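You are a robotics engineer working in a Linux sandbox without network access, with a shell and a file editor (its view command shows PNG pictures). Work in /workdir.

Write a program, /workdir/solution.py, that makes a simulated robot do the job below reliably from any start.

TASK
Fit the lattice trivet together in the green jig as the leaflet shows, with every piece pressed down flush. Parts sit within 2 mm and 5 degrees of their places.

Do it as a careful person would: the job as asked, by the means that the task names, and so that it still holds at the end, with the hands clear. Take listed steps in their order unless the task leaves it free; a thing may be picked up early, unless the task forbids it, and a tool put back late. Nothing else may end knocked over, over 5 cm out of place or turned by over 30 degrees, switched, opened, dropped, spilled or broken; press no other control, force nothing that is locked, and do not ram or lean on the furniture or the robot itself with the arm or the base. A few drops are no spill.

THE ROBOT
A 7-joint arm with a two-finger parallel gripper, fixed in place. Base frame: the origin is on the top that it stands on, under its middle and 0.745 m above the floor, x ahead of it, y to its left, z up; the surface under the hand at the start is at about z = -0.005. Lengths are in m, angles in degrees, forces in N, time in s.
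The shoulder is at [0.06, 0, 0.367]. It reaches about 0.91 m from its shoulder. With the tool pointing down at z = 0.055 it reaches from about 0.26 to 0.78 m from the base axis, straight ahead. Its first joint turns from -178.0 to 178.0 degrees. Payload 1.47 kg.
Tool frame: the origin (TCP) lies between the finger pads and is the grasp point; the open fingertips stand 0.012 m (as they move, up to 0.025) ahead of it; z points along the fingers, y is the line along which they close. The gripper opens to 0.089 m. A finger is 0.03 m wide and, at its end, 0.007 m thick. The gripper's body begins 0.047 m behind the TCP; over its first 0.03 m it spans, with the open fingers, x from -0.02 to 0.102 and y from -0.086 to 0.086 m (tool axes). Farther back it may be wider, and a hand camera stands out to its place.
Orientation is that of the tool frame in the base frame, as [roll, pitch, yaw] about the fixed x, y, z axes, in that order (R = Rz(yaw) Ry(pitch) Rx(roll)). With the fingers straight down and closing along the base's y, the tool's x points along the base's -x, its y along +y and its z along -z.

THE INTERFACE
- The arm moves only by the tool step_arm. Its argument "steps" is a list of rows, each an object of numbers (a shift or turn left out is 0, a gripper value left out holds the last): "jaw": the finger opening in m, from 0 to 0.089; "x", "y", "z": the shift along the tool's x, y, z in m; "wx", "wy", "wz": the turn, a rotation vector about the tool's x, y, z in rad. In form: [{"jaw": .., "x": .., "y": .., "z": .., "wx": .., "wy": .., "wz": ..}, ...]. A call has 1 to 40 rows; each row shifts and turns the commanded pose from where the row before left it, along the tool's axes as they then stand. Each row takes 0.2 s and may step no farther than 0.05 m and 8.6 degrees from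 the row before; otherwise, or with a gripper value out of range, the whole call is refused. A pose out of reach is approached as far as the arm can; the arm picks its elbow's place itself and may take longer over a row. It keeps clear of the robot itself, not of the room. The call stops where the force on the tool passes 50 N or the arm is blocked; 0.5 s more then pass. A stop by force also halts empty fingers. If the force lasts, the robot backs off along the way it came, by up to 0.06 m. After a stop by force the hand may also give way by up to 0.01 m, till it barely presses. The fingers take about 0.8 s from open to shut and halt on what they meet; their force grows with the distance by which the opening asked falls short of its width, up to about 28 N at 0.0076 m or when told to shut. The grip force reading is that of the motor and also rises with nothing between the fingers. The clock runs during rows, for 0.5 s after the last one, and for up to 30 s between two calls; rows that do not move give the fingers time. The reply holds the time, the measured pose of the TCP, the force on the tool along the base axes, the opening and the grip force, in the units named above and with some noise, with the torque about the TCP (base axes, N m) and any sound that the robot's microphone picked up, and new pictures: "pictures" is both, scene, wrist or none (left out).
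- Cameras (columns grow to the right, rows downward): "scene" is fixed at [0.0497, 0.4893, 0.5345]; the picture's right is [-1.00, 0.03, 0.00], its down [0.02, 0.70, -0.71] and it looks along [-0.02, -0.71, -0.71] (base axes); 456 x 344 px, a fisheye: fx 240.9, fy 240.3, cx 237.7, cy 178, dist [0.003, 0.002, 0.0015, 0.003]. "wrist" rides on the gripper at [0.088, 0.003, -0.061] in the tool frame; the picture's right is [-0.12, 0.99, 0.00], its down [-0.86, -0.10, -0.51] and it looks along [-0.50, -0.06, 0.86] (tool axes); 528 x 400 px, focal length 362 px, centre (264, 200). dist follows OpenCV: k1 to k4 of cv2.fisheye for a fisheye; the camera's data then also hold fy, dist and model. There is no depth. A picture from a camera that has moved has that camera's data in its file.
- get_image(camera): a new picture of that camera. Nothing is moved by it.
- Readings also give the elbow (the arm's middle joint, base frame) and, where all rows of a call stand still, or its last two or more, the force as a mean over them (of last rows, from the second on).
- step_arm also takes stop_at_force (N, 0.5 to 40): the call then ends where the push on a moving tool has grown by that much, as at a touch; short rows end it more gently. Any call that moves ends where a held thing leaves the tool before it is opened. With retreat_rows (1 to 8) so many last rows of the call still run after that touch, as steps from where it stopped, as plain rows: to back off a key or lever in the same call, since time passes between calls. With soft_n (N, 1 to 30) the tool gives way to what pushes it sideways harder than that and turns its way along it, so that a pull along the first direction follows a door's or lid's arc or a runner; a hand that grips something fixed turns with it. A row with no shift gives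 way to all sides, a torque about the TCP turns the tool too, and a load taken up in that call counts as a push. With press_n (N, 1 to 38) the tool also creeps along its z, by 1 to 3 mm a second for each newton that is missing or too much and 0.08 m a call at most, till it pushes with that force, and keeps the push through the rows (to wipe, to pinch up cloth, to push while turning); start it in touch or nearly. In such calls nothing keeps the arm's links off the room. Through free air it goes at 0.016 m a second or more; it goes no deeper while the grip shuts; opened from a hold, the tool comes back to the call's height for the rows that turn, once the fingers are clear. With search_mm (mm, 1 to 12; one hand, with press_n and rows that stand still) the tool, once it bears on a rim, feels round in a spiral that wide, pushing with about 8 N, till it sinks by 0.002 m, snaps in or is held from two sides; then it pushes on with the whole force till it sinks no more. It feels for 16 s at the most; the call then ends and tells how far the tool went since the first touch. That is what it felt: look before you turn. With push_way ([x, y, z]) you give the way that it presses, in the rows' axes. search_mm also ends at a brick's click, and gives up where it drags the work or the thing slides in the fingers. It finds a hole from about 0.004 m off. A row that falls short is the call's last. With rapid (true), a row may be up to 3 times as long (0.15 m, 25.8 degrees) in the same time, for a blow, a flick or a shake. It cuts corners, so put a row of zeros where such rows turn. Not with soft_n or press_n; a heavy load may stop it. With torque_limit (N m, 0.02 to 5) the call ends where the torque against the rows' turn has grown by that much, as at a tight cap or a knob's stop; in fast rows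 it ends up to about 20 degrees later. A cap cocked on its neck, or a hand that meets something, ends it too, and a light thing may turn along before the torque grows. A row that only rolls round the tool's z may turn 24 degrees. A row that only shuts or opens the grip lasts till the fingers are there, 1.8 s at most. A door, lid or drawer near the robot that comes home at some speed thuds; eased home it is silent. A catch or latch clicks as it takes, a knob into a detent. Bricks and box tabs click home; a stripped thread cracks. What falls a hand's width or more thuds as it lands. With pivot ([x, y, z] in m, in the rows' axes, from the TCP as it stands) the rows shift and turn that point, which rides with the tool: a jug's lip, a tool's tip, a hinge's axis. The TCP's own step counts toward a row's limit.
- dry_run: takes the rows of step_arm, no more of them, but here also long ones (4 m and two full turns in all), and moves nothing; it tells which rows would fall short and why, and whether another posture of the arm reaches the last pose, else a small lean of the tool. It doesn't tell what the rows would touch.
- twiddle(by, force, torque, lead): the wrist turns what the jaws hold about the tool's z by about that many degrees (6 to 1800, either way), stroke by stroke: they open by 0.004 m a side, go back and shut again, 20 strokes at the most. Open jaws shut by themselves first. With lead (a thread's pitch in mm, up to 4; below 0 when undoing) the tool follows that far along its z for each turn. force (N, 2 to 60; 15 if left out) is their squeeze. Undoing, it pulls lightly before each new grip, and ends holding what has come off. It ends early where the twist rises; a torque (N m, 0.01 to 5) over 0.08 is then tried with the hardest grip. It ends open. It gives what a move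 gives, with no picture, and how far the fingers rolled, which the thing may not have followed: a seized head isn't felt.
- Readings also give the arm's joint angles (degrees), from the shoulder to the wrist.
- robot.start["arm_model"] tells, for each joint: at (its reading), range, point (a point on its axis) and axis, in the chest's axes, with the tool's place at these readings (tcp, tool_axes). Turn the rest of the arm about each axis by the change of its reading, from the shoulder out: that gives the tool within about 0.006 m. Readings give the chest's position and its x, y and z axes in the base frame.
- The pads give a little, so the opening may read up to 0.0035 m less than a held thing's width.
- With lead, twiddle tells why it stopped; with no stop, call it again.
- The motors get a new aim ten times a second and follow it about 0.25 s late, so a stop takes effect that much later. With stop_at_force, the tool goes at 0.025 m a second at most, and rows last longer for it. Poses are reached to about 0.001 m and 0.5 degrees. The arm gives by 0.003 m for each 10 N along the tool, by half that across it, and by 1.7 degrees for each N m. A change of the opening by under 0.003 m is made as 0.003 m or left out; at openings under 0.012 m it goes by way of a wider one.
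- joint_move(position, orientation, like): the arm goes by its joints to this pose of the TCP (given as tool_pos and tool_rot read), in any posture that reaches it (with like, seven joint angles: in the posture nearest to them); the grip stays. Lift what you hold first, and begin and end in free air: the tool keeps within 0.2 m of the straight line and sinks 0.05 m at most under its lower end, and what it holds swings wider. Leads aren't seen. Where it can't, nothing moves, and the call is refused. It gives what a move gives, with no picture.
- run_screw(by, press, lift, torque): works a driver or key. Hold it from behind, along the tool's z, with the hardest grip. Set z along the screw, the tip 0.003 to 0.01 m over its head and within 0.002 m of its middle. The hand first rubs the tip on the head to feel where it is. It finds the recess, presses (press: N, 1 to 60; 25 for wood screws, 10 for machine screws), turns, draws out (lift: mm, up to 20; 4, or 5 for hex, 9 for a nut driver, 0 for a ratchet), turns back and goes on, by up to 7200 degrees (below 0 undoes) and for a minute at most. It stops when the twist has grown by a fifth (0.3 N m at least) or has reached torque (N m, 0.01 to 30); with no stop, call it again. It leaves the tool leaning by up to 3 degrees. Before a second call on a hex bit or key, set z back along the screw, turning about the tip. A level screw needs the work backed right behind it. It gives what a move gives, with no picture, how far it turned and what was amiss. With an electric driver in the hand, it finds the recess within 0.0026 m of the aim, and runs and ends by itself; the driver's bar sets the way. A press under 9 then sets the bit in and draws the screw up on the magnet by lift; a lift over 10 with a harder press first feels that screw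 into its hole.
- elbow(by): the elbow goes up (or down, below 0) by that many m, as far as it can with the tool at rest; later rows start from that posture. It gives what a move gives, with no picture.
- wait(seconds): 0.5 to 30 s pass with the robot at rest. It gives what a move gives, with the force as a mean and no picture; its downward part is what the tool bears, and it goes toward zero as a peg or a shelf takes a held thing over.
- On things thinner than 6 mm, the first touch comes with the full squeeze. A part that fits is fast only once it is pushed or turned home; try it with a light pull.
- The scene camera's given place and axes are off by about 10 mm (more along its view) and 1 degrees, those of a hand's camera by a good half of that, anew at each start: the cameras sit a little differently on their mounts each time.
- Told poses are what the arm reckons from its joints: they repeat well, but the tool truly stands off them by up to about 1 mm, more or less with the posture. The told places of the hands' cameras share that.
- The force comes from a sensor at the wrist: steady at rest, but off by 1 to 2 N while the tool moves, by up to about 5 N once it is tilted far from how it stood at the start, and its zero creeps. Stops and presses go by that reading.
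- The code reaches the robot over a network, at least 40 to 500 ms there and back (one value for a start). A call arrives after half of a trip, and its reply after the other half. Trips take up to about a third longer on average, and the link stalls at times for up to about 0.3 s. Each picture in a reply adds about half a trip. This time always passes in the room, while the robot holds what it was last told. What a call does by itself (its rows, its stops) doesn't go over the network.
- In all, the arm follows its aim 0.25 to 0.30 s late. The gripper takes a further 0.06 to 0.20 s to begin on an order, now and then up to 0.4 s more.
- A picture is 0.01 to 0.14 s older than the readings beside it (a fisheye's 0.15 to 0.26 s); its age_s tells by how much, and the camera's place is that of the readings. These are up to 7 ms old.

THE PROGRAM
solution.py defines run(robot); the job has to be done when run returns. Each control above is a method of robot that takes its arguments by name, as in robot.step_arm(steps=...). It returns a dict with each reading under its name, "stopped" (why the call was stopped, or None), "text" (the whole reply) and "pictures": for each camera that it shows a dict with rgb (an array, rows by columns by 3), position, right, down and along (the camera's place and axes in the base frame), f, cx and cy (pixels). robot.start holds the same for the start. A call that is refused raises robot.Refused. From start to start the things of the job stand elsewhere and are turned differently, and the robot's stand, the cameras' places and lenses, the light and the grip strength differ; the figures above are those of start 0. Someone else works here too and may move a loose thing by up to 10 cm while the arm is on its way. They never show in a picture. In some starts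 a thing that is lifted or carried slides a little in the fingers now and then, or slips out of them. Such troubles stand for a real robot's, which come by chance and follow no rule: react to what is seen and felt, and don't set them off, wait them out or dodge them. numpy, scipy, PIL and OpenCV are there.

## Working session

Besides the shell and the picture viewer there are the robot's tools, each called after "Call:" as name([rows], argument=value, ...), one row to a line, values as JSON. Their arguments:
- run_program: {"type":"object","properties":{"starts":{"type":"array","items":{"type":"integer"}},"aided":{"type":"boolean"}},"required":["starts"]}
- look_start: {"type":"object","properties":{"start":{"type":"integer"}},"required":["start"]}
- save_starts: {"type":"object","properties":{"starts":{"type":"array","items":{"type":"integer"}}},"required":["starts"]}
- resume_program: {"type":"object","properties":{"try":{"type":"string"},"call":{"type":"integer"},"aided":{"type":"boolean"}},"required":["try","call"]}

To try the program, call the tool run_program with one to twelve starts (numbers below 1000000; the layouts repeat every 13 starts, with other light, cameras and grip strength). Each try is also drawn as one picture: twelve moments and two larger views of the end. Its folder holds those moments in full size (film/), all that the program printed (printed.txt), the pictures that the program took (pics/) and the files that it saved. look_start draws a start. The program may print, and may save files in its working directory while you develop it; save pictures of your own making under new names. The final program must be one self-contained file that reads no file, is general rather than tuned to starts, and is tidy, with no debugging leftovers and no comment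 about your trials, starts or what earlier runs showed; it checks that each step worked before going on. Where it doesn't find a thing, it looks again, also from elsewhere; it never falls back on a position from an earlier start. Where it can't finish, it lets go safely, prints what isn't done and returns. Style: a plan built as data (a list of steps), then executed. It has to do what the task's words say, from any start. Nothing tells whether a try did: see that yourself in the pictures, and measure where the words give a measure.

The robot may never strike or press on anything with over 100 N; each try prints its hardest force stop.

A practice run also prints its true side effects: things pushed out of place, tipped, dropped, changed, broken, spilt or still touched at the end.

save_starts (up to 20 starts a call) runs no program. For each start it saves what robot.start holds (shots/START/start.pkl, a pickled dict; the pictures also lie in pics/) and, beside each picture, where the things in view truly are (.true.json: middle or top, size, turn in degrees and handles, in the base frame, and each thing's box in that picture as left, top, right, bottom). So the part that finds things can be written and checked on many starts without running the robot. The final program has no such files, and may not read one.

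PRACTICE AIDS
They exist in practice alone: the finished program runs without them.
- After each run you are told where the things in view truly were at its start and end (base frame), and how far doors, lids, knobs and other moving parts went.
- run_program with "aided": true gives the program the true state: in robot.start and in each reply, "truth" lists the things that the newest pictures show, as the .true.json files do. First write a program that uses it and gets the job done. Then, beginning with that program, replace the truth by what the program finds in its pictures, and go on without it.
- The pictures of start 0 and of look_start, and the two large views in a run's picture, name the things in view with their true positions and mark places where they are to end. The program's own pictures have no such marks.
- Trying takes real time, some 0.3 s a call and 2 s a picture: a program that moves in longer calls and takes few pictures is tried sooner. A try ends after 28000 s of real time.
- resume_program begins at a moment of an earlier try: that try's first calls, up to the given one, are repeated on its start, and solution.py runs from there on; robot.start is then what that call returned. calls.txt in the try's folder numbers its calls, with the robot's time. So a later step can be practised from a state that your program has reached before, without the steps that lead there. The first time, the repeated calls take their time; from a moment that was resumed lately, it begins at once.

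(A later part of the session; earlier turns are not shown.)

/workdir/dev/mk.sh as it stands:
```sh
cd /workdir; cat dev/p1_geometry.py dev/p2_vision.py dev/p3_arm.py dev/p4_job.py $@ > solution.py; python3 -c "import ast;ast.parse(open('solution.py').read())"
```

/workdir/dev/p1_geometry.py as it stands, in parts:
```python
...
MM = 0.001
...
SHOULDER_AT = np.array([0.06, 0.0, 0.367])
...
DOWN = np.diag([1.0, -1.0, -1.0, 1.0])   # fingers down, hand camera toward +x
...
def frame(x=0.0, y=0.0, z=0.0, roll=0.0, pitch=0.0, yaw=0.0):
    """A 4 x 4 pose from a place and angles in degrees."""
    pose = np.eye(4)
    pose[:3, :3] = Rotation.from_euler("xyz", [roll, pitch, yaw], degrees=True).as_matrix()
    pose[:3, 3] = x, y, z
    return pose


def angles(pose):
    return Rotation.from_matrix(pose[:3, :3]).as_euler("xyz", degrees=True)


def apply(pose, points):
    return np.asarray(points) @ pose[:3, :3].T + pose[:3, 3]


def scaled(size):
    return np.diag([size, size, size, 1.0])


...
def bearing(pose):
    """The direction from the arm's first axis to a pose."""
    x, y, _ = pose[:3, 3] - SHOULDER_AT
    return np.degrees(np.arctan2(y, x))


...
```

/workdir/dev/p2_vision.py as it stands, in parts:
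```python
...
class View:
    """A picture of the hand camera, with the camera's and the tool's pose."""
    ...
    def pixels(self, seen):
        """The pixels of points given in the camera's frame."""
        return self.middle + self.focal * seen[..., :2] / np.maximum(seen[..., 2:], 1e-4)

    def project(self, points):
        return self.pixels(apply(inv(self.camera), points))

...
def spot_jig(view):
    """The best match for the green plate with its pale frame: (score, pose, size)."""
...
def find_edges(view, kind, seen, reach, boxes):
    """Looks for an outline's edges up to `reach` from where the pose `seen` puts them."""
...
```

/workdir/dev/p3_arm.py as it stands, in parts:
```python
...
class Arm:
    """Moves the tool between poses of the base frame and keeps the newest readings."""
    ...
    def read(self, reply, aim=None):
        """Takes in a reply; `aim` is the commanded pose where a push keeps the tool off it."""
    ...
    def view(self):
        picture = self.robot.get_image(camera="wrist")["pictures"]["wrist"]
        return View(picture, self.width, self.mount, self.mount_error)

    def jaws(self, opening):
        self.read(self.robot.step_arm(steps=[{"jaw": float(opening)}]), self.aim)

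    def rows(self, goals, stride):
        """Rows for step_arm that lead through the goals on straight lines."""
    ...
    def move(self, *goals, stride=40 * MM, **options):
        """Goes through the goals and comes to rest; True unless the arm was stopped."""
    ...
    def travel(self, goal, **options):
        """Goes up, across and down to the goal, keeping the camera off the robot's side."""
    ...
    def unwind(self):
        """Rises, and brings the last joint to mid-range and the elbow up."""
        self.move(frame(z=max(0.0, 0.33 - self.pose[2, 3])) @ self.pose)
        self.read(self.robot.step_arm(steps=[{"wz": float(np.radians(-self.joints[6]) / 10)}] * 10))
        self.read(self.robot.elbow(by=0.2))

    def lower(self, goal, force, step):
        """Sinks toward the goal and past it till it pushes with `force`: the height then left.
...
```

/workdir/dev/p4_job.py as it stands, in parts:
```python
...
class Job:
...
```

```bash
cd /workdir && cut -c1-170 runs/011_start0/out.txt | grep -v pieces_at | head -70; cat > dev/x3.py <<'E'
import sys
def run(robot):
    sys.stdout=open('out.txt','w',buffering=1);np.set_printoptions(suppress=True,precision=2,linewidth=200)
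    arm=Arm(robot);b=bearing(arm.pose);p=arm.pose;arm.unwind();arm.jaws(0)
    j=Job(robot);j.arm=arm
    for turn in (0,-40,40):
        arm.move(frame(SHOULDER_AT[0], yaw=b+turn) @ frame(0.38, 0, 0.4, pitch=-45) @ DOWN)
        sc,jig,_=spot_jig(arm.view())
        if sc>.65: break
    g=frame(*jig[:2,3],0.06,yaw=bearing(jig))@DOWN;arm.travel(g)
    arm.move(frame(z=-.05)@g,stride=.002,stop_at_force=3);g=arm.pose;print(arm.stopped,arm.force,arm.joints)
    for step in (1.2,):
      arm.move(frame(z=.003)@g);z=3
      for i in range(16):
        z-=step;aim=frame(z=z*MM)@g
        r=robot.step_arm(steps=arm.rows([aim],.005));arm.read(r,aim);o='%.1f %s %s'%(z,(arm.pose-g)[:3,3]*1e3,g[:3,:3].T@arm.force)
        r=robot.step_arm(steps=[{}]*2);arm.read(r,aim);print(o,(arm.pose-g)[:3,3]*1e3,g[:3,:3].T@arm.force,arm.stopped)
        if arm.force[2]>22 or arm.stopped: break
    arm.move(frame(z=.002)@g)
    for k in (dict(press_n=4),dict(press_n=20),dict(press_n=20,soft_n=2)):
        r=robot.step_arm(steps=[{}]*6,**k);arm.read(r);print(k,(arm.pose-g)[:3,3]*1e3,angles(inv(g)@arm.pose),g[:3,:3].T@arm.force,arm.stopped,r['clock'],r['text'].split('clock')[0])
        r=robot.step_arm(steps=[{}]*2);arm.read(r);print('  after',(arm.pose-g)[:3,3]*1e3,g[:3,:3].T@arm.force)
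        arm.move(frame(z=.002)@g);print('  up',(arm.pose-g)[:3,3]*1e3,arm.force);arm.move(frame(z=.02)@g);arm.move(frame(z=.002)@g)
    for f in (3,20):
        r=robot.step_arm(steps=arm.rows([frame(z=-.02)@g],.001),stop_at_force=f);arm.read(r);print(f,(arm.pose-g)[:3,3]*1e3,g[:3,:3].T@arm.force,arm.stopped,r['clock'])
        arm.move(frame(z=.002)@g)
    arm.move(frame(z=.1)@g)
E
sh dev/mk.sh dev/x3.py
```

```text
 view 0 call 5 t 9.9 [-11.2, -53.4, 25.5, 162.3, 44.5, 27.6, -31.3]
  spot 0.27 [539.6 487.8   7.5]
 view 1 call 7 t 16.1 [-21.1, -50.6, -9.5, 165.1, -17.0, 20.4, 11.8]
  spot 0.84 [ 485.6 -347.7    7.5]
 view 2 call 9 t 20.7 [-16.1, -5.1, -25.3, 121.6, -2.1, 43.1, -0.9]
  spot 0.81 [ 482.2 -350.     7.5]
  cal [ 485.67 -350.07    5.87] 0.9823 sup 1.00 [ 0.85  0.99 -0.45]
 view 3 call 11 t 25.4 [-18.9, 15.5, -21.5, 128.5, 14.0, 22.6, -11.7]
  cal [ 485.1  -346.69   -0.13] 1.0128 sup 1.00 [ 1.36  2.64 -8.04]
 view 4 call 13 t 29.7 [-9.9, 29.1, -34.9, 110.2, 22.6, 47.5, 62.1]
  cal [ 488.54 -347.38    4.5 ] 1.0136 sup 0.99 [ -0.71   1.53 -13.34]
 view 5 call 15 t 34.1 [-23.3, 34.2, -17.0, 112.7, 16.1, 35.4, -12.0]
  cal [ 487.74 -347.63    8.14] 1.0128 sup 1.00 [ -0.19   2.74 -16.54]
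 view 6 call 17 t 39.1 [-37.3, 30.9, -1.5, 105.9, 1.2, 43.4, -89.9]
  cal [ 487.97 -347.42    7.36] 1.0130 sup 1.00 [ -0.37   2.48 -15.81]
  lower press_on 3 left -0.3 off [-0.41 -0.65] F [-1.51  1.4   4.7 ] T [0.09 0.04 0.02] call 29
  cal [ 487.98 -347.43    7.1 ] 1.0131 sup 1.00 [ -0.36   2.36 -15.61]
  jig True (array([ 487.98, -347.43,    7.1 ]), np.float64(3.7657100536098205)) 1.0131317109056617 [ -0.36   2.36 -15.61] [ 0.19 -0.74  0.01]
===== short strip 1 call 30
 view 7 call 32 t 60.5 [-15.2, 21.0, -11.7, 92.2, 7.2, 47.5, -6.9]
 view 8 call 34 t 65.7 [-11.8, 40.9, -7.5, 85.8, 7.2, 43.8, -5.5]
 view 9 call 37 t 71.5 [-13.4, 54.2, 0.4, 76.7, -0.2, 48.8, -35.1]
  measure grasp short [-0.02  0.39 -0.52  0.   -0.02] sup 0.90 ends 0.72 n 112 TRUE [ 0.6 -1.   0.4] yaw -0 tilt 0
  hold [ 0.04  0.   15.36] [180.   -0.2   0. ] w 0.006 27.6 call 40
 view 10 call 43 t 85.5 [-18.6, 36.8, -24.0, 116.9, 27.3, 31.4, 24.3]
  measure in_hand short [0.01 0.04 0.   0.   0.11] sup 0.69 ends 0.16 n 51 TRUE [0.6 0.4 0. ] yaw -0 tilt 0
  seat [ 0.03 -0.24 -0.36] -0.03
  lower insert 4.5 left 1.0 off [0.18 0.26] F [-1.71 -1.7   7.4 ] T [-0.09  0.2   0.02] call 52
 view 11 call 56 t 101.7 [-17.8, 34.8, -25.1, 117.2, 26.0, 33.3, 25.3]
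  measure check_seated short [-0.5  -0.01 -0.94 -0.34  0.  ] sup 0.96 ends 0.88 n 112 TRUE [0.6 0.6 1.7] yaw 0 tilt 0
  lower press_on 18 left -0.1 off [0.13 0.28] F [-4.89 -4.29 21.8 ] T [-0.1   0.29  0.04] call 64
===== short strip 2 call 65
 view 12 call 67 t 116.6 [-9.6, 39.3, -10.6, 88.7, 10.4, 42.8, -8.0]
 view 13 call 70 t 122.3 [-14.6, 61.5, -2.6, 63.2, 2.7, 55.6, -39.3]
  measure grasp short [-0.13  0.03 -0.32  0.   -0.02] sup 0.94 ends 0.78 n 112 TRUE [ 0.4 -0.3  0.5] yaw -0 tilt 0
  hold [ 0.07  0.   14.77] [180.   0.   0.] w 0.006 27.2 call 73
 view 14 call 76 t 136.3 [-15.4, 42.4, -25.1, 107.0, 28.8, 37.0, 27.8]
  measure in_hand short [0.21 0.11 0.   0.   0.02] sup 0.65 ends 0.16 n 51 TRUE [-0.  -0.2 -1. ] yaw -0 tilt 0
  seat [ 0.11  0.28 -0.33] -0.00
  lower insert 4.5 left 2.0 off [0.55 0.23] F [-0.6  -1.46  5.7 ] T [-0.05 -0.14 -0.07] call 84
 view 15 call 88 t 150.9 [-14.7, 40.5, -26.1, 107.4, 27.6, 38.6, 28.7]
  measure check_seated short [ 0.5   0.54 -0.22 -0.29  0.12] sup 0.95 ends 0.81 n 112 TRUE [ 0.  -0.6  1. ] yaw 0 tilt 0
  lower press_on 18 left -0.1 off [2.03 0.79] F [-3.35 -3.69 18.7 ] T [-0.1   0.33  0.  ] call 96
===== short strip 3 call 97
 view 16 call 99 t 165.7 [-10.2, 42.5, -12.7, 83.4, 12.3, 45.8, -8.5]
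 view 17 call 102 t 171.6 [-18.1, 64.2, -4.2, 58.3, 4.3, 57.5, -44.9]
  measure grasp short [-0.05  0.09 -0.21  0.   -0.02] sup 0.89 ends 0.84 n 112 TRUE [ 0.2 -0.4  0.2] yaw 0 tilt 0
  hold [ 0.01  0.   14.38] [180.    0.1   0. ] w 0.006 27.6 call 105
 view 18 call 108 t 185.6 [-13.5, 48.8, -26.1, 95.5, 29.5, 43.2, 32.2]
  measure in_hand short [-0.52  0.18  0.    0.    0.05] sup 0.84 ends 0.58 n 51 TRUE [ 0.1 -0.3  0.7] yaw 0 tilt 1
  seat [0.06 0.14 0.06] -0.02
  lower insert 4.5 left -0.6 off [0.26 0.54] F [-1.48 -1.21  5.3 ] T [-0.03  0.   -0.05] call 118
 view 19 call 122 t 202.3 [-12.7, 47.1, -26.7, 96.5, 28.6, 43.2, 33.0]
  measure check_seated short [ 0.75  0.78  0.02 -0.34 -0.  ] sup 0.97 ends 0.91 n 112 TRUE [ 0.3 -0.4  0.8] yaw 0 tilt 0
  lower press_on 18 left -0.0 off [-0.02  0.76] F [-4.17 -5.44 18.8 ] T [-0.11  0.26  0.  ] call 130
===== long strip 1 call 131
 view 20 call 133 t 218.0 [-6.2, 22.6, -22.8, 91.2, 13.1, 48.7, -10.6]
   !! 134 out of reach, approached as far as the arm can: row 5 (row 5: the arm is stretched; short by 0.019 m and 2.0 degrees)
long strip 1: the arm fell short of its goal
   !! 137 out of reach, approached as far as the arm can: row 1 (row 1: the arm is stretched; short by 0.005 m and 0.0 degrees)
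 view 21 call 139 t 227.6 [-1.9, 22.9, -27.9, 91.9, 16.2, 48.4, -12.4]
   !! 140 out of reach, approached as far as the arm can: row 6 (row 6: the arm is stretched; short by 0.016 m and 1.0 degrees)
long strip 1: the arm fell short of its goal
   !! 143 out of reach, approached as far as the arm can: row 1 (row 1: the arm is stretched; short by 0.005 m and 0.0 degrees)
 view 22 call 145 t 237.6 [-1.3, 22.9, -28.5, 92.1, 16.2, 48.5, -12.6]
   !! 146 out of reach, approached as far as the arm can: row 5 (row 5: the arm is stretched; short by 0.019 m and 2.0 degrees)
long strip 1: the arm fell short of its goal
   !! 149 out of reach, approached as far as the arm can: row 2 (row 2: the arm is stretched; short by 0.01 m and 0.0 degrees)
   !! 152 out of reach, approached as far as the arm can: row 1 (row 1: the arm is stretched; short by 0.006 m and 0.0 degrees)
Stopped: long strip 1 couldn't be fitted. Not done: long strip 1, long strip 2, long strip 3, diagonal 1, diagonal 2, diagonal 3, diagonal 4.
```

Call:
run_program(starts=[0,2,5], aided=true)

```text
start 0: the program ran to its end; ended at 87 s after 54 calls; force stops 0; side effects: none; picture: runs/012_start0/film.png
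truly, at the start (base frame, m): short trivet strip middle [0.699, -0.149, 0.014], turned -158.0 degrees; long trivet strip middle [0.712, -0.344, 0.014], turned 11.0 degrees; short trivet strip middle [0.716, -0.191, 0.014], turned -158.0 degrees; long trivet strip middle [0.72, -0.389, 0.014], turned 11.0 degrees; short trivet strip middle [0.71, -0.243, 0.014], turned -157.0 degrees; long trivet strip middle [0.729, -0.434, 0.014], turned 11.0 degrees; pale diagonal middle [0.311, -0.247, 0.014], turned -9.0 degrees; pale diagonal middle [0.303, -0.292, 0.014], turned -9.0 degrees; pale diagonal middle [0.296, -0.337, 0.014], turned -11.0 degrees; pale diagonal middle [0.289, -0.382, 0.014], turned 172.0 degrees; short strip holder middle [0.716, -0.191, 0.003], turned -158.0 degrees
truly, at the end (base frame, m): short trivet strip middle [0.699, -0.149, 0.014], turned -158.0 degrees; long trivet strip middle [0.712, -0.344, 0.014], turned 11.0 degrees; short trivet strip middle [0.716, -0.191, 0.014], turned -158.0 degrees; long trivet strip middle [0.72, -0.389, 0.014], turned 11.0 degrees; short trivet strip middle [0.71, -0.243, 0.014], turned -157.0 degrees; long trivet strip middle [0.729, -0.434, 0.014], turned 11.0 degrees; pale diagonal middle [0.311, -0.247, 0.014], turned -9.0 degrees; pale diagonal middle [0.303, -0.292, 0.014], turned -9.0 degrees; pale diagonal middle [0.296, -0.337, 0.014], turned -11.0 degrees; pale diagonal middle [0.289, -0.382, 0.014], turned 172.0 degrees; leaflet middle [0.437, -0.553, 0.118], turned -175.0 degrees; diagonal holder middle [0.3, -0.315, 0.003], turned 171.0 degrees; long strip holder middle [0.72, -0.389, 0.003], turned -169.0 degrees; short strip holder middle [0.716, -0.191, 0.003], turned -158.0 degrees

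start 2: the program ran to its end; ended at 92 s after 52 calls; force stops 0; side effects: none; picture: runs/012_start2/film.png
truly, at the start (base frame, m): short trivet strip middle [0.691, -0.203, 0.014], turned 180.0 degrees; long trivet strip middle [0.622, -0.462, 0.014], turned 21.0 degrees; short trivet strip middle [0.691, -0.249, 0.014], turned 180.0 degrees; long trivet strip middle [0.638, -0.504, 0.014], turned 21.0 degrees; short trivet strip middle [0.69, -0.294, 0.014], turned 180.0 degrees; long trivet strip middle [0.654, -0.547, 0.014], turned 21.0 degrees; pale diagonal middle [0.163, -0.265, 0.014], turned 21.0 degrees; pale diagonal middle [0.179, -0.308, 0.014], turned 21.0 degrees; pale diagonal middle [0.195, -0.351, 0.014], turned 21.0 degrees; pale diagonal middle [0.211, -0.394, 0.014], turned 21.0 degrees; diagonal holder middle [0.187, -0.33, 0.002], turned -159.0 degrees; leaflet middle [0.233, -0.612, 0.126], turned 172.0 degrees
truly, at the end (base frame, m): short trivet strip middle [0.691, -0.203, 0.014], turned 180.0 degrees; long trivet strip middle [0.622, -0.462, 0.014], turned 21.0 degrees; short trivet strip middle [0.691, -0.249, 0.014], turned 180.0 degrees; long trivet strip middle [0.638, -0.504, 0.014], turned 21.0 degrees; short trivet strip middle [0.69, -0.294, 0.014], turned 180.0 degrees; long trivet strip middle [0.654, -0.547, 0.014], turned 21.0 degrees; pale diagonal middle [0.163, -0.265, 0.014], turned 21.0 degrees; pale diagonal middle [0.179, -0.308, 0.014], turned 21.0 degrees; pale diagonal middle [0.195, -0.351, 0.014], turned 21.0 degrees; pale diagonal middle [0.211, -0.394, 0.014], turned 21.0 degrees; long strip holder middle [0.638, -0.504, 0.002], turned -159.0 degrees; leaflet middle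 [0.233, -0.612, 0.126], turned 172.0 degrees; diagonal holder middle [0.187, -0.33, 0.002], turned -159.0 degrees; short strip holder middle [0.691, -0.249, 0.002], turned 180.0 degrees

start 5: the program ran to its end; ended at 77 s after 54 calls; force stops 0; side effects: none; picture: runs/012_start5/film.png
truly, at the start (base frame, m): short trivet strip middle [0.602, -0.087, 0.014], turned -157.0 degrees; long trivet strip middle [0.729, -0.269, 0.014], turned 3.0 degrees; short trivet strip middle [0.608, -0.132, 0.014], turned -157.0 degrees; long trivet strip middle [0.732, -0.311, 0.014], turned 3.0 degrees; short trivet strip middle [0.635, -0.165, 0.014], turned -157.0 degrees; long trivet strip middle [0.734, -0.354, 0.014], turned 3.0 degrees; pale diagonal middle [0.247, -0.259, 0.014], turned -4.0 degrees; pale diagonal middle [0.244, -0.302, 0.014], turned -4.0 degrees; pale diagonal middle [0.241, -0.344, 0.014], turned -4.0 degrees; short strip holder middle [0.618, -0.126, 0.003], turned -157.0 degrees
truly, at the end (base frame, m): short trivet strip middle [0.602, -0.087, 0.014], turned -157.0 degrees; short trivet strip middle [0.608, -0.132, 0.014], turned -157.0 degrees; short trivet strip middle [0.635, -0.165, 0.014], turned -157.0 degrees; long trivet strip middle [0.734, -0.354, 0.014], turned 3.0 degrees; pale diagonal middle [0.247, -0.259, 0.014], turned -4.0 degrees; pale diagonal middle [0.244, -0.302, 0.014], turned -4.0 degrees; pale diagonal middle [0.241, -0.344, 0.014], turned -4.0 degrees; pale diagonal middle [0.238, -0.387, 0.014], turned -4.0 degrees; leaflet middle [0.426, -0.55, 0.126], turned -177.0 degrees; short strip holder middle [0.618, -0.126, 0.003], turned -157.0 degrees; long strip holder middle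 [0.732, -0.311, 0.003], turned -177.0 degrees; diagonal holder middle [0.243, -0.323, 0.003], turned 176.0 degrees
```

```bash
cd /workdir && for d in $(ls -d runs/* | tail -3); do echo $d; cut -c1-330 $d/out.txt; done
```

```text
runs/012_start0
stopped in row 17: the force on the tool changed by as much as was asked; the commanded pose now lies on the row's line, as far along as the tool got [-0.4  0.   0.7] [-21.4, 46.4, -18.5, 105.9, 25.9, 31.6, -17.4]
1.8 [-0.1 -1.   1.6] [0.05 0.22 0.  ] [-0.2 -1.   1.5] [ 0.08 -0.06  0.1 ] None
0.6 [-0.3 -0.7  0.5] [0.05 0.22 0.  ] [-0.2 -0.8  0.8] [0.13 0.15 0.1 ] None
-0.6 [-0.2 -0.9  0.3] [ 0.12  0.3  -1.4 ] [-0.1 -0.9  0.3] [ 0.45  0.54 -1.4 ] None
-1.8 [-0.1 -0.9  0.2] [-1.07  0.25 -4.7 ] [-0.1 -0.9  0.2] [-1.07  0.25 -4.8 ] None
-3.0 [-0.1 -0.9  0.2] [-2.41  0.19 -7.11] [-0.1 -0.9  0.2] [-2.35  0.26 -7.01] None
-4.2 [-0.1 -0.9  0.2] [-3.81  0.05 -9.31] [-0.1 -0.9  0.2] [-3.75  0.13 -9.31] None
-5.4 [-0.1 -0.9  0.2] [ -5.     0.   -11.42] [-0.1 -0.9  0.2] [ -5.02   0.14 -11.42] None
-6.6 [-0.1 -1.   0.2] [ -7.1   -0.2  -15.62] [-0.1 -1.   0.2] [ -7.18  -0.14 -15.93] None
-7.8 [-0.1 -1.   0.2] [ -8.51  -0.2  -17.93] [-0.1 -1.   0.2] [ -8.31  -0.11 -18.03] None
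-9.0 [-0.1 -1.   0.2] [ -9.58  -0.09 -19.93] [-0.1 -1.   0.2] [ -9.65  -0.17 -20.13] None
-10.2 [-0.1 -1.   0.2] [-10.98  -0.23 -22.34] [-0.1 -1.   0.2] [-10.76  -0.28 -22.44] None
{'press_n': 4} [-0.6 -0.9  0.2] [ 0.  -0.1 -0. ] [-1.42  0.14 -4.3 ] None 55.7 
  after [-0.6 -0.9  0.2] [-1.48  0.07 -4.41]
  up [0.7 0.4 0.2] [-0.2 -0.2  0.5]
{'press_n': 20} [ 0.6 -0.2  0.1] [ 0.1 -0.2 -0. ] [ -9.06  -0.4  -18.03] None 63.5 
  after [ 0.6 -0.2  0.1] [ -9.06  -0.4  -18.13]
  up [0.4 0.  0.1] [-3.9  4.2 13.4]
{'press_n': 20, 'soft_n': 2} [-0.2 -0.5  0. ] [ 0.1 -0.1 -0. ] [ -0.95   0.18 -17.4 ] None 71.2 
  after [-0.2 -0.5  0. ] [ -0.89   0.26 -17.2 ]
  up [-0.3 -0.2  0. ] [ 0.9 -1.7 13.4]
3 [-0.3  0.4  0.3] [ 0.21  0.09 -0.3 ] stopped in row 4: the force on the tool changed by as much as was asked; the commanded pose now lies on the row's line, as far along as the tool got 78.6
20 [ 0.1 -0.6  0. ] [ 0.32  0.39 -1.  ] stopped in row 11: the force on the tool changed by as much as was asked; the commanded pose now lies on the row's line, as far along as the tool got 83.1
runs/012_start2
stopped in row 17: the force on the tool changed by as much as was asked; the commanded pose now lies on the row's line, as far along as the tool got [-0.5  0.3  1.1] [-80.2, 51.8, 33.1, 103.8, -44.1, 37.9, 28.0]
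1.8 [0.1 0.2 1.7] [ 0.02  0.28 -0.5 ] [0.1 0.2 1.9] [-0.06  0.22 -0.3 ] None
0.6 [0.  0.1 0.6] [ 0.  -0.  -0.3] [0.  0.1 0.7] [ 0.08  0.07 -0.2 ] None
-0.6 [ 0.1  0.1 -0.4] [-0.04  0.36 -1.  ] [ 0.2  0.  -0.4] [ 0.1   0.35 -1.  ] None
-1.8 [ 0.2  0.  -0.4] [-1.94  0.55 -5.1 ] [ 0.2  0.  -0.4] [-2.22  0.57 -5.2 ] None
-3.0 [ 0.2  0.  -0.5] [-3.42  0.58 -7.41] [ 0.2  0.  -0.5] [-3.27  0.71 -7.41] None
-4.2 [ 0.2  0.  -0.5] [-4.54  0.65 -9.71] [ 0.2  0.  -0.5] [-4.46  0.86 -9.61] None
-5.4 [ 0.2  0.  -0.5] [ -5.74   0.8  -11.81] [ 0.2  0.  -0.5] [ -5.66   0.86 -11.81] None
-6.6 [ 0.2  0.  -0.5] [ -6.85   1.01 -14.01] [ 0.2  0.  -0.5] [ -6.99   1.02 -14.01] None
-7.8 [ 0.2  0.  -0.5] [ -9.23   1.31 -18.42] [ 0.2  0.  -0.5] [ -9.17   1.23 -18.42] None
-9.0 [ 0.2  0.  -0.5] [-10.51   1.25 -20.72] [ 0.3  0.  -0.5] [-10.56   1.47 -20.32] None
-10.2 [ 0.3  0.  -0.5] [-11.91   1.48 -22.62] [ 0.3  0.  -0.5] [-11.83   1.55 -22.72] None
{'press_n': 4} [ 0.4 -0.1 -0.3] [-0.  0.  0.] [-1.59  0.46 -3.1 ] None 56.5 
  after [ 0.4 -0.1 -0.3] [-1.45  0.45 -3.2 ]
  up [ 0.3 -0.1  1. ] [-0.5  0.2  0. ]
{'press_n': 20} [ 0.5 -0.3 -0.2] [-0.  -0.1  0.4] [ -9.81   1.06 -19.92] None 65.3 
  after [ 0.5 -0.3 -0.2] [ -9.74   1.13 -19.82]
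  up [ 0.6 -0.3 -0.2] [-4.   2.7 12.5]
{'press_n': 20, 'soft_n': 2} [-0.2  0.6 -0.3] [0.1 0.1 0.2] [ -0.39   0.14 -16.2 ] None 74.1 
  after [-0.2  0.6 -0.3] [ -0.23   0.27 -16.3 ]
  up [-0.7  0.9 -0.3] [-0.1  0.  13.4]
3 [ 0.5 -0.5 -0.2] [-0.21  0.08 -0.5 ] stopped in row 4: the force on the tool changed by as much as was asked; the commanded pose now lies on the row's line, as far along as the tool got 82.3
20 [ 0.1  0.2 -0.2] [-0.75  0.4  -1.4 ] stopped in row 13: the force on the tool changed by as much as was asked; the commanded pose now lies on the row's line, as far along as the tool got 87.5
runs/012_start5
stopped in row 16: the force on the tool changed by as much as was asked; the commanded pose now lies on the row's line, as far along as the tool got [0.1 0.2 0.6] [-11.4, 48.0, -26.5, 106.7, 36.9, 34.0, -24.2]
1.8 [-0.1  0.4  2.1] [ 0.12 -0.34 -0.3 ] [-0.1  0.4  2.2] [ 0.14  0.02 -0.2 ] None
0.6 [0.  0.3 0.8] [ 0.04  0.22 -0.3 ] [0.  0.3 0.9] [-0.02  0.14 -0.  ] None
-0.6 [-0.1  0.  -0.1] [-1.42 -0.06 -3.1 ] [-0.1  0.  -0.1] [-1.7  -0.09 -2.9 ] None
-1.8 [ 0.   0.  -0.1] [-2.74 -0.31 -5.  ] [ 0.   0.  -0.1] [-2.56 -0.07 -4.9 ] None
-3.0 [ 0.   0.  -0.1] [-3.79 -0.52 -6.9 ] [ 0.   0.  -0.1] [-3.87 -0.46 -7.2 ] None
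-4.2 [ 0.   0.  -0.1] [-5.22 -0.43 -9.1 ] [ 0.   0.  -0.1] [-5.36 -0.45 -9.5 ] None
-5.4 [ 0.   0.  -0.1] [ -6.43  -0.53 -11.6 ] [ 0.  -0.1 -0.1] [ -6.55  -0.69 -11.8 ] None
-6.6 [ 0.  -0.1 -0.1] [ -7.55  -0.68 -13.7 ] [ 0.  -0.1 -0.1] [ -7.69  -0.7  -13.7 ] None
-7.8 [ 0.  -0.1 -0.1] [ -9.3    0.14 -17.8 ] [ 0.  -0.1 -0.1] [ -9.54   0.32 -17.9 ] None
-9.0 [ 0.  -0.1 -0.1] [-11.49  -1.09 -20.6 ] [ 0.  -0.1 -0.1] [-11.59  -0.88 -20.6 ] None
-10.2 [ 0.1 -0.1 -0.1] [-11.92  -0.01 -22.3 ] [ 0.1 -0.1 -0.1] [-11.74  -0.27 -22.3 ] None
{'press_n': 4} [-0.3  0.3 -0.2] [0.1 0.1 0.1] [-2.1  -0.29 -4.2 ] None 48.5 
  after [-0.2  0.3 -0.2] [-2.04 -0.21 -4.2 ]
  up [-0.2  0.3 -0.1] [0.3 0.  0.4]
{'press_n': 20} [ 0.1 -1.  -0.1] [-0.   0.1  0.1] [-10.72   0.09 -20.3 ] None 55.5 
  after [ 0.1 -1.  -0.1] [-10.66   0.17 -20.3 ]
  up [ 0.  -0.8 -0.1] [-4.5  2.7 13.1]
{'press_n': 20, 'soft_n': 2} [0.6 0.1 0. ] [-0.1  0.2  0.2] [ -1.7    0.36 -18.2 ] None 62.5 
  after [0.6 0.1 0. ] [ -1.42   0.39 -18.3 ]
  up [0.2 0.6 0. ] [-0.2  0.4 14.9]
3 [-0.1  0.4  0.1] [ 0.14  0.02 -0.1 ] stopped in row 5: the force on the tool changed by as much as was asked; the commanded pose now lies on the row's line, as far along as the tool got 69.3
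20 [-0.2 -0.3 -0.1] [-0.08  0.06 -0.6 ] stopped in row 11: the force on the tool changed by as much as was asked; the commanded pose now lies on the row's line, as far along as the tool got 73.6
```

```bash
cd /workdir && grep "^ view" runs/011_start2/out.txt | head -13; cat > dev/x4.py <<'E'
def run(robot):
    print(robot.start['text'])
E
sh dev/mk.sh dev/x4.py
```

```text
 view 0 call 5 t 10.7 [-80.9, -52.6, 22.5, 162.7, 39.7, 26.2, -27.8]
 view 1 call 7 t 15.9 [-98.9, 1.8, 49.2, 115.2, -1.6, 43.4, 0.0]
 view 2 call 9 t 21.1 [-88.8, 23.1, 39.0, 122.0, -29.1, 27.4, 20.1]
 view 3 call 11 t 25.9 [-74.9, 29.9, 24.5, 105.0, -16.2, 48.4, 87.0]
 view 4 call 13 t 31.0 [-80.0, 40.6, 33.5, 107.8, -33.2, 41.5, 21.3]
 view 5 call 15 t 36.3 [-91.1, 46.5, 52.4, 102.8, -44.8, 54.3, -60.4]
 view 6 call 30 t 61.0 [-66.4, 36.0, 47.8, 76.9, -32.0, 58.8, 15.3]
 view 7 call 32 t 66.8 [-51.3, 54.4, 41.3, 70.0, -38.3, 58.3, 17.1]
 view 8 call 35 t 73.3 [-43.4, 65.5, 41.7, 70.3, -44.2, 60.1, 3.2]
 view 9 call 41 t 89.3 [-78.2, 37.6, 25.3, 116.1, -30.2, 31.8, 65.0]
 view 10 call 53 t 106.5 [-77.9, 35.2, 25.3, 116.7, -28.0, 32.5, 63.4]
 view 11 call 64 t 126.1 [-50.7, 50.8, 42.3, 77.4, -38.9, 55.7, 18.9]
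 view 12 call 67 t 132.3 [-43.9, 68.0, 40.1, 63.8, -42.4, 61.9, -2.6]
```

Call:
resume_program(try="runs/011_start2", call=58)

```text
start 2: the program ran to its end; ended at 114 s after 0 calls; force stops 0; side effects: trivet short0 is still touched; picture: runs/013_start2/film.png
truly, at the start (base frame, m): short trivet strip middle [0.691, -0.203, 0.014], turned 180.0 degrees; long trivet strip middle [0.622, -0.462, 0.014], turned 21.0 degrees; short trivet strip middle [0.691, -0.249, 0.014], turned 180.0 degrees; long trivet strip middle [0.638, -0.504, 0.014], turned 21.0 degrees; short trivet strip middle [0.69, -0.294, 0.014], turned 180.0 degrees; long trivet strip middle [0.654, -0.547, 0.014], turned 21.0 degrees; pale diagonal middle [0.163, -0.265, 0.014], turned 21.0 degrees; pale diagonal middle [0.179, -0.308, 0.014], turned 21.0 degrees; pale diagonal middle [0.195, -0.351, 0.014], turned 21.0 degrees; pale diagonal middle [0.211, -0.394, 0.014], turned 21.0 degrees; diagonal holder middle [0.187, -0.33, 0.002], turned -159.0 degrees; leaflet middle [0.233, -0.612, 0.126], turned 172.0 degrees
truly, at the end (base frame, m): short trivet strip middle [0.375, -0.414, 0.016], turned 84.0 degrees; long trivet strip middle [0.622, -0.462, 0.014], turned 21.0 degrees; short trivet strip middle [0.691, -0.249, 0.014], turned 180.0 degrees; long trivet strip middle [0.638, -0.504, 0.014], turned 21.0 degrees; short trivet strip middle [0.69, -0.294, 0.014], turned 180.0 degrees; long trivet strip middle [0.654, -0.547, 0.014], turned 21.0 degrees; pale diagonal middle [0.163, -0.265, 0.014], turned 21.0 degrees; pale diagonal middle [0.179, -0.308, 0.014], turned 21.0 degrees; pale diagonal middle [0.195, -0.351, 0.014], turned 21.0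 degrees; pale diagonal middle [0.211, -0.394, 0.014], turned 21.0 degrees; diagonal holder middle [0.187, -0.33, 0.002], turned -159.0 degrees; leaflet middle [0.233, -0.612, 0.126], turned 172.0 degrees; long strip holder middle [0.638, -0.504, 0.002], turned -159.0 degrees; short strip holder middle [0.691, -0.249, 0.002], turned 180.0 degrees
clock: 114.1
tool_pos: [0.3762, -0.4142, 0.0498]
tool_rot: [179.7, 0.0, -96.4]
ft_force: [-0.8, 1.6, 4.6]
torque: [0.02, 0.09, -0.01]
width: 0.0
grip_force: 18.7
joint angles: [-76.6, 41.3, 23.6, 113.6, -30.8, 31.5, 65.0]
elbow: [0.134, -0.218, 0.5549]
joints allow a turn about the tool's z of: [170.0, -260.0]
chest position: [0.0001, 0.0, 0.367]
chest axes: [[1.0, 0.0, 0.0], [0.0, 1.0, -0.0001], [0.0, 0.0001, 1.0]]
```

Call:
resume_program(try="runs/011_start2", call=59)

```text
start 2: the program ran to its end; ended at 116 s after 0 calls; force stops 1, the hardest at 50 N; side effects: trivet short0 is still touched; picture: runs/014_start2/film.png
truly, at the start (base frame, m): short trivet strip middle [0.691, -0.203, 0.014], turned 180.0 degrees; long trivet strip middle [0.622, -0.462, 0.014], turned 21.0 degrees; short trivet strip middle [0.691, -0.249, 0.014], turned 180.0 degrees; long trivet strip middle [0.638, -0.504, 0.014], turned 21.0 degrees; short trivet strip middle [0.69, -0.294, 0.014], turned 180.0 degrees; long trivet strip middle [0.654, -0.547, 0.014], turned 21.0 degrees; pale diagonal middle [0.163, -0.265, 0.014], turned 21.0 degrees; pale diagonal middle [0.179, -0.308, 0.014], turned 21.0 degrees; pale diagonal middle [0.195, -0.351, 0.014], turned 21.0 degrees; pale diagonal middle [0.211, -0.394, 0.014], turned 21.0 degrees; diagonal holder middle [0.187, -0.33, 0.002], turned -159.0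 degrees; leaflet middle [0.233, -0.612, 0.126], turned 172.0 degrees
truly, at the end (base frame, m): short trivet strip middle [0.375, -0.414, 0.016], turned 84.0 degrees; long trivet strip middle [0.622, -0.462, 0.014], turned 21.0 degrees; short trivet strip middle [0.691, -0.249, 0.014], turned 180.0 degrees; long trivet strip middle [0.638, -0.504, 0.014], turned 21.0 degrees; short trivet strip middle [0.69, -0.294, 0.014], turned 180.0 degrees; long trivet strip middle [0.654, -0.547, 0.014], turned 21.0 degrees; pale diagonal middle [0.163, -0.265, 0.014], turned 21.0 degrees; pale diagonal middle [0.179, -0.308, 0.014], turned 21.0 degrees; pale diagonal middle [0.195, -0.351, 0.014], turned 21.0 degrees; pale diagonal middle [0.211, -0.394, 0.014], turned 21.0 degrees; diagonal holder middle [0.187, -0.33, 0.002], turned -159.0 degrees; leaflet middle [0.233, -0.612, 0.126], turned 172.0 degrees; long strip holder middle [0.638, -0.504, 0.002], turned -159.0 degrees; short strip holder middle [0.691, -0.249, 0.002], turned 180.0 degrees
clock: 115.7
tool_pos: [0.3761, -0.4141, 0.0498]
tool_rot: [179.7, 0.1, -96.4]
ft_force: [-0.4, 0.3, 1.9]
torque: [0.01, -0.04, 0.0]
width: 0.0
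grip_force: 17.9
joint angles: [-76.6, 41.3, 23.5, 113.6, -30.6, 31.5, 64.8]
elbow: [0.134, -0.218, 0.5549]
joints allow a turn about the tool's z of: [170.0, -260.0]
chest position: [0.0001, 0.0, 0.367]
chest axes: [[1.0, 0.0, 0.0], [0.0, 1.0, 0.0], [0.0, 0.0, 1.0]]
stops so far: 1, the hardest at 50 N
stopped in row 1: the force on the tool passed its limit at 50 N (the readings are from after the stop); the commanded pose is now the measured one
```

```bash
cd /workdir && cat > dev/x4.py <<'E'
def run(robot):
    np.set_printoptions(suppress=True,precision=1,linewidth=200)
    robot.start['pictures']=robot.get_image(camera='wrist')['pictures']
    arm=Arm(robot);g=arm.pose;rng=np.random.default_rng(0)
    for i in range(3):
        r=robot.step_arm(steps=[dict(z=.003)]);print(r['ft_force'],r['stopped'])
    arm.move(frame(z=.03)@g)
    o=[]
    for i in range(25):
        h=g@frame(rng.uniform(-.03,.03),rng.normal()*.001)
        arm.move(frame(z=.007)@h)
        try: o.append('%.1f/%.0f'%(arm.lower(h,18,.003)*1e3,arm.force[2]))
        except Setback as e: o.append(str(e)[40:90])
        arm.move(frame(z=.015)@h)
    print(o);o=[]
    for i in range(25):
        h=g@frame(rng.uniform(-.03,.03),rng.normal()*.001)
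        arm.move(frame(z=.003)@h)
        arm.read(robot.step_arm(steps=[{}]*8,press_n=22,soft_n=2));o.append('%s/%.0f %s'%((arm.pose-h)[:3,3]*1e3,arm.force[2],arm.stopped or ''))
        arm.move(frame(z=.025)@h)
    print(o)
E
sh dev/mk.sh dev/x4.py
```

```text
(no output)
```

Call:
resume_program(try="runs/011_start2", call=58)

```text
start 2: the program ran to its end; ended at 529 s after 275 calls; force stops 2, the hardest at 50 N; side effects: none; picture: runs/015_start2/film.png
truly, at the start (base frame, m): short trivet strip middle [0.691, -0.203, 0.014], turned 180.0 degrees; long trivet strip middle [0.622, -0.462, 0.014], turned 21.0 degrees; short trivet strip middle [0.691, -0.249, 0.014], turned 180.0 degrees; long trivet strip middle [0.638, -0.504, 0.014], turned 21.0 degrees; short trivet strip middle [0.69, -0.294, 0.014], turned 180.0 degrees; long trivet strip middle [0.654, -0.547, 0.014], turned 21.0 degrees; pale diagonal middle [0.163, -0.265, 0.014], turned 21.0 degrees; pale diagonal middle [0.179, -0.308, 0.014], turned 21.0 degrees; pale diagonal middle [0.195, -0.351, 0.014], turned 21.0 degrees; pale diagonal middle [0.211, -0.394, 0.014], turned 21.0 degrees; diagonal holder middle [0.187, -0.33, 0.002], turned -159.0 degrees; leaflet middle [0.233, -0.612, 0.126], turned 172.0 degrees
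truly, at the end (base frame, m): short trivet strip middle [0.374, -0.414, 0.016], turned 84.0 degrees; long trivet strip middle [0.622, -0.462, 0.014], turned 21.0 degrees; short trivet strip middle [0.691, -0.249, 0.014], turned 180.0 degrees; long trivet strip middle [0.638, -0.504, 0.014], turned 21.0 degrees; short trivet strip middle [0.69, -0.294, 0.014], turned 180.0 degrees; long trivet strip middle [0.654, -0.547, 0.014], turned 21.0 degrees; pale diagonal middle [0.163, -0.265, 0.014], turned 21.0 degrees; pale diagonal middle [0.179, -0.308, 0.014], turned 21.0 degrees; pale diagonal middle [0.195, -0.351, 0.014], turned 21.0 degrees; pale diagonal middle [0.211, -0.394, 0.014], turned 21.0 degrees; leaflet middle [0.233, -0.612, 0.126], turned 172.0 degrees; diagonal holder middle [0.187, -0.33, 0.002], turned -159.0 degrees; long strip holder middle [0.638, -0.504, 0.002], turned -159.0 degrees; short strip holder middle [0.691, -0.249, 0.002], turned 180.0 degrees
[-2.4, 3.0, 10.6] None
[-4.5, 6.0, 17.7] None
[-6.3, 8.6, 25.5] None
['-0.1/22', '0.1/22', '-0.3/20', 'he force on the tool passed its limit at 50 N (the', '0.3/21', '-0.1/20', '-0.1/20', '-0.1/21', '-0.2/21', '-0.2/22', 'he force on the tool passed its limit at 50 N (the', '-0.2/23', '-0.3/20', '-0.2/22', '-0.2/21', '-0.2/20', '-0.3/23', '-0.0/22', '-0.1/21', '-0.1/22', '-0.0/20', '-0.0/21', '0.1/22', '-0.3/20', '-0.0/22']
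['[ 0.3 -0.1 -0.2]/23 ', '[ 3.5 -0.8 -0.2]/22 ', '[ 0.7 -1.4 -0.1]/22 ', '[ 1.1 -0.4  0.1]/23 ', '[ 0.6 -0.1 -0.2]/22 ', '[-0.1 -0.4 -0.2]/21 ', '[-0.1 -0.5 -0.3]/22 ', '[ 0.7 -0.9 -0.3]/21 ', '[ 1.6 -0.3 -0.1]/23 ', '[ 1.7 -0.5  0. ]/22 ', '[ 1.  -0.5 -0.2]/23 ', '[0.2 0.8 0. ]/21 ', '[ 0.2 -1.  -0.4]/22 ', '[ 0.1 -0.1 -0.2]/21 ', '[ 0.7 -1.3 -0.2]/22 ', '[ 1.9 -0.6 -0.1]/22 ', '[ 0.6 -0.5  0. ]/20 ', '[ 0.2 -0.2 -0.1]/20 ', '[ 1.2 -0.9 -0.1]/23 ', '[ 1.4 -1.   0.1]/21 ', '[ 1.5 -1.  -0.2]/21 ', '[ 1.3 -0.8 -0.1]/22 ', '[-0.6 -0.5 -0.1]/20 ', '[ 1.5  0.  -0.1]/22 ', '[ 0.8 -1.5 -0.2]/20 ']
```

```bash
cd /workdir && cat > dev/x4.py <<'E'
def run(robot):
    np.set_printoptions(suppress=True,precision=1,linewidth=200)
    robot.start['pictures']=robot.get_image(camera='wrist')['pictures']
    arm=Arm(robot);g=arm.pose;rng=np.random.default_rng(1)
    arm.move(frame(z=.03)@g)
    for gain,step in ((.2,3),(0,3),(.2,1.5)):
      bad=0
      for i in range(40):
        h=g@frame(rng.uniform(-.03,.03),rng.normal()*.001)
        arm.move(frame(z=.004)@h);z=4;give=np.zeros(3);H=[]
        while arm.force[2]<15:
            z-=step
            if arm.force[2]>1.5: give+=np.clip(gain*arm.force,-1,1)*MM
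            aim=frame(give[0],give[1],z*MM)@h;rows=arm.rows([aim],.005)
            r=robot.step_arm(steps=rows);arm.read(r,aim);H.append('%s %s %s %.1f'%(np.array(list(rows[0].values()))*1e3,(arm.pose-h)[:3,3]*1e3,arm.force,r['clock']))
            if arm.stopped: bad+=1;print(gain,step,(inv(g)@h)[:2,3]*1e3,*H[-3:],sep='\n   ');break
        arm.move(frame(z=.012)@h)
      print(gain,step,bad)
    bad=0
    for i in range(80):
        h=g@frame(rng.uniform(-.03,.03),rng.normal()*.001)
        arm.move(frame(z=.005)@h)
        arm.read(robot.step_arm(steps=[{}]*8,press_n=22,soft_n=2));bad+=bool(arm.stopped)
        arm.move(frame(z=.025)@h)
    print('press_n',bad)
E
sh dev/mk.sh dev/x4.py
```

```text
(no output)
```

Call:
resume_program(try="runs/011_start2", call=58)

```text
start 2: the program ran to its end; ended at 1765 s after 1126 calls; force stops 0; side effects: none; picture: runs/016_start2/film.png
truly, at the start (base frame, m): short trivet strip middle [0.691, -0.203, 0.014], turned 180.0 degrees; long trivet strip middle [0.622, -0.462, 0.014], turned 21.0 degrees; short trivet strip middle [0.691, -0.249, 0.014], turned 180.0 degrees; long trivet strip middle [0.638, -0.504, 0.014], turned 21.0 degrees; short trivet strip middle [0.69, -0.294, 0.014], turned 180.0 degrees; long trivet strip middle [0.654, -0.547, 0.014], turned 21.0 degrees; pale diagonal middle [0.163, -0.265, 0.014], turned 21.0 degrees; pale diagonal middle [0.179, -0.308, 0.014], turned 21.0 degrees; pale diagonal middle [0.195, -0.351, 0.014], turned 21.0 degrees; pale diagonal middle [0.211, -0.394, 0.014], turned 21.0 degrees; diagonal holder middle [0.187, -0.33, 0.002], turned -159.0 degrees; leaflet middle [0.233, -0.612, 0.126], turned 172.0 degrees
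truly, at the end (base frame, m): short trivet strip middle [0.374, -0.414, 0.016], turned 84.0 degrees; long trivet strip middle [0.622, -0.462, 0.014], turned 21.0 degrees; short trivet strip middle [0.691, -0.249, 0.014], turned 180.0 degrees; long trivet strip middle [0.638, -0.504, 0.014], turned 21.0 degrees; short trivet strip middle [0.69, -0.294, 0.014], turned 180.0 degrees; long trivet strip middle [0.654, -0.547, 0.014], turned 21.0 degrees; pale diagonal middle [0.163, -0.265, 0.014], turned 21.0 degrees; pale diagonal middle [0.179, -0.308, 0.014], turned 21.0 degrees; pale diagonal middle [0.195, -0.351, 0.014], turned 21.0 degrees; pale diagonal middle [0.211, -0.394, 0.014], turned 21.0 degrees; diagonal holder middle [0.187, -0.33, 0.002], turned -159.0 degrees; leaflet middle [0.233, -0.612, 0.126], turned 172.0 degrees; long strip holder middle [0.638, -0.504, 0.002], turned -159.0 degrees; short strip holder middle [0.691, -0.249, 0.002], turned 180.0 degrees
0.2 3 0
0 3 0
0.2 1.5 0
press_n 0
```

```bash
cd /workdir && cat > dev/x4.py <<'E'
def run(robot):
    np.set_printoptions(suppress=True,precision=2,linewidth=200)
    robot.start['pictures']=robot.get_image(camera='wrist')['pictures']
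    H=[]
    class S:
        start=robot.start
        def step_arm(s,**k):
            r=robot.step_arm(**k);H.append('%d %s %s %s %s w %s %s t %.1f'%(len(k['steps']),np.array(list(k['steps'][0].values()))*1e3,r['tool_pos'],r['ft_force'],r['torque'],r['width'],r['grip_force'],r['clock']));return r
    arm=Arm(S());g=arm.pose;rng=np.random.default_rng(0)
    for i in range(3):
        r=robot.step_arm(steps=[dict(z=.003)])
    arm.move(frame(z=.03)@g)
    for i in range(100):
        h=g@frame(rng.uniform(-.03,.03),rng.normal()*.001)
        arm.move(frame(z=.007)@h)
        try: arm.lower(h,18,.003)
        except Setback as e: print(i,(inv(g)@h)[:2,3]*1e3,str(e)[60:90],*H[-3:],sep='\n  ')
        arm.move(frame(z=.015)@h)
E
sh dev/mk.sh dev/x4.py
```

```text
(no output)
```

Call:
resume_program(try="runs/011_start2", call=58)

```text
start 2: the program ran to its end; ended at 1163 s after 804 calls; force stops 0; side effects: none; picture: runs/017_start2/film.png
truly, at the start (base frame, m): short trivet strip middle [0.691, -0.203, 0.014], turned 180.0 degrees; long trivet strip middle [0.622, -0.462, 0.014], turned 21.0 degrees; short trivet strip middle [0.691, -0.249, 0.014], turned 180.0 degrees; long trivet strip middle [0.638, -0.504, 0.014], turned 21.0 degrees; short trivet strip middle [0.69, -0.294, 0.014], turned 180.0 degrees; long trivet strip middle [0.654, -0.547, 0.014], turned 21.0 degrees; pale diagonal middle [0.163, -0.265, 0.014], turned 21.0 degrees; pale diagonal middle [0.179, -0.308, 0.014], turned 21.0 degrees; pale diagonal middle [0.195, -0.351, 0.014], turned 21.0 degrees; pale diagonal middle [0.211, -0.394, 0.014], turned 21.0 degrees; diagonal holder middle [0.187, -0.33, 0.002], turned -159.0 degrees; leaflet middle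 [0.233, -0.612, 0.126], turned 172.0 degrees
truly, at the end (base frame, m): short trivet strip middle [0.374, -0.414, 0.016], turned 84.0 degrees; long trivet strip middle [0.622, -0.462, 0.014], turned 21.0 degrees; short trivet strip middle [0.691, -0.249, 0.014], turned 180.0 degrees; long trivet strip middle [0.638, -0.504, 0.014], turned 21.0 degrees; short trivet strip middle [0.69, -0.294, 0.014], turned 180.0 degrees; long trivet strip middle [0.654, -0.547, 0.014], turned 21.0 degrees; pale diagonal middle [0.163, -0.265, 0.014], turned 21.0 degrees; pale diagonal middle [0.179, -0.308, 0.014], turned 21.0 degrees; pale diagonal middle [0.195, -0.351, 0.014], turned 21.0 degrees; pale diagonal middle [0.211, -0.394, 0.014], turned 21.0 degrees; leaflet middle [0.233, -0.612, 0.126], turned 172.0 degrees; diagonal holder middle [0.187, -0.33, 0.002], turned -159.0 degrees; long strip holder middle [0.638, -0.504, 0.002], turned -159.0 degrees; short strip holder middle [0.691, -0.249, 0.002], turned 180.0 degrees
```

```bash
cd /workdir && cat > dev/lib.py <<'E'
for f in ('p1_geometry','p2_vision','p3_arm','p4_job'): exec(open(f'/workdir/dev/{f}.py').read())
import pickle,sys,glob,time
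np.set_printoptions(suppress=True,precision=2,linewidth=200)
NM={'short':'short trivet strip','long':'long trivet strip','diagonal':'pale diagonal'}
def load(run):
    D=pickle.load(open(f'/workdir/runs/{run}/log.pkl','rb'));V=[]
    for d,t,n in D['log']:
        v=View.__new__(View);v.__dict__.update(d);v.rgb=v.rgb.astype(np.float32);v.truth=t;v.call=n;V.append(v)
    j=Job.__new__(Job);j.jig=D['jig'];j.size=D['size'];j.done=[];j.extra=D.get('extra')
    return j,V
def draw(v,items=(),sc=2,crop=None,gamma=0.8):
    im=(np.clip(v.rgb/255,0,1)**gamma*255).astype(np.uint8)[...,::-1]
    im=cv2.resize(im,None,fx=sc,fy=sc,interpolation=cv2.INTER_CUBIC)
    for P,c in items:
        for p in (v.project(P) if P.shape[1]==3 else P): cv2.circle(im,tuple(np.round((p+.5)*sc-.5).astype(int).tolist()),1,c,-1)
    if crop: x,y,w,h=[int(k*sc) for k in crop];im=im[y:y+h,x:x+w]
    return np.ascontiguousarray(im)
def mont(ims,cols,out='/tmp/m.png',labels=None):
    h=max(i.shape[0] for i in ims);w=max(i.shape[1] for i in ims);M=np.zeros((-(-len(ims)//cols)*h,cols*w,3),np.uint8)
    for k,i in enumerate(ims):
        y,x=k//cols*h,k%cols*w;M[y:y+i.shape[0],x:x+i.shape[1]]=i
        if labels: cv2.putText(M,str(labels[k]),(x+3,y+14),0,0.5,(255,0,255),1)
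    cv2.imwrite(out,M)
E
cat > /tmp/a.py <<'E'
exec(open('dev/lib.py').read())
ims=[]
for r,k in (('011_start0',10),('011_start0',14),('011_start2',9)):
    j,V=load(r);v=V[k];p=v.tool@frame(0,0,.015,180)@scaled(j.size)
    m=find_edges(v,'short',inv(v.camera)@p,.002,())
    ims.append(draw(v,[(apply(p,m.points),(0,255,0)),(m.pixels[m.found],(255,0,255))],3.5,(210,0,140,270)))
mont(ims,3)
E
python3 /tmp/a.py
```

```text
(no output)
```

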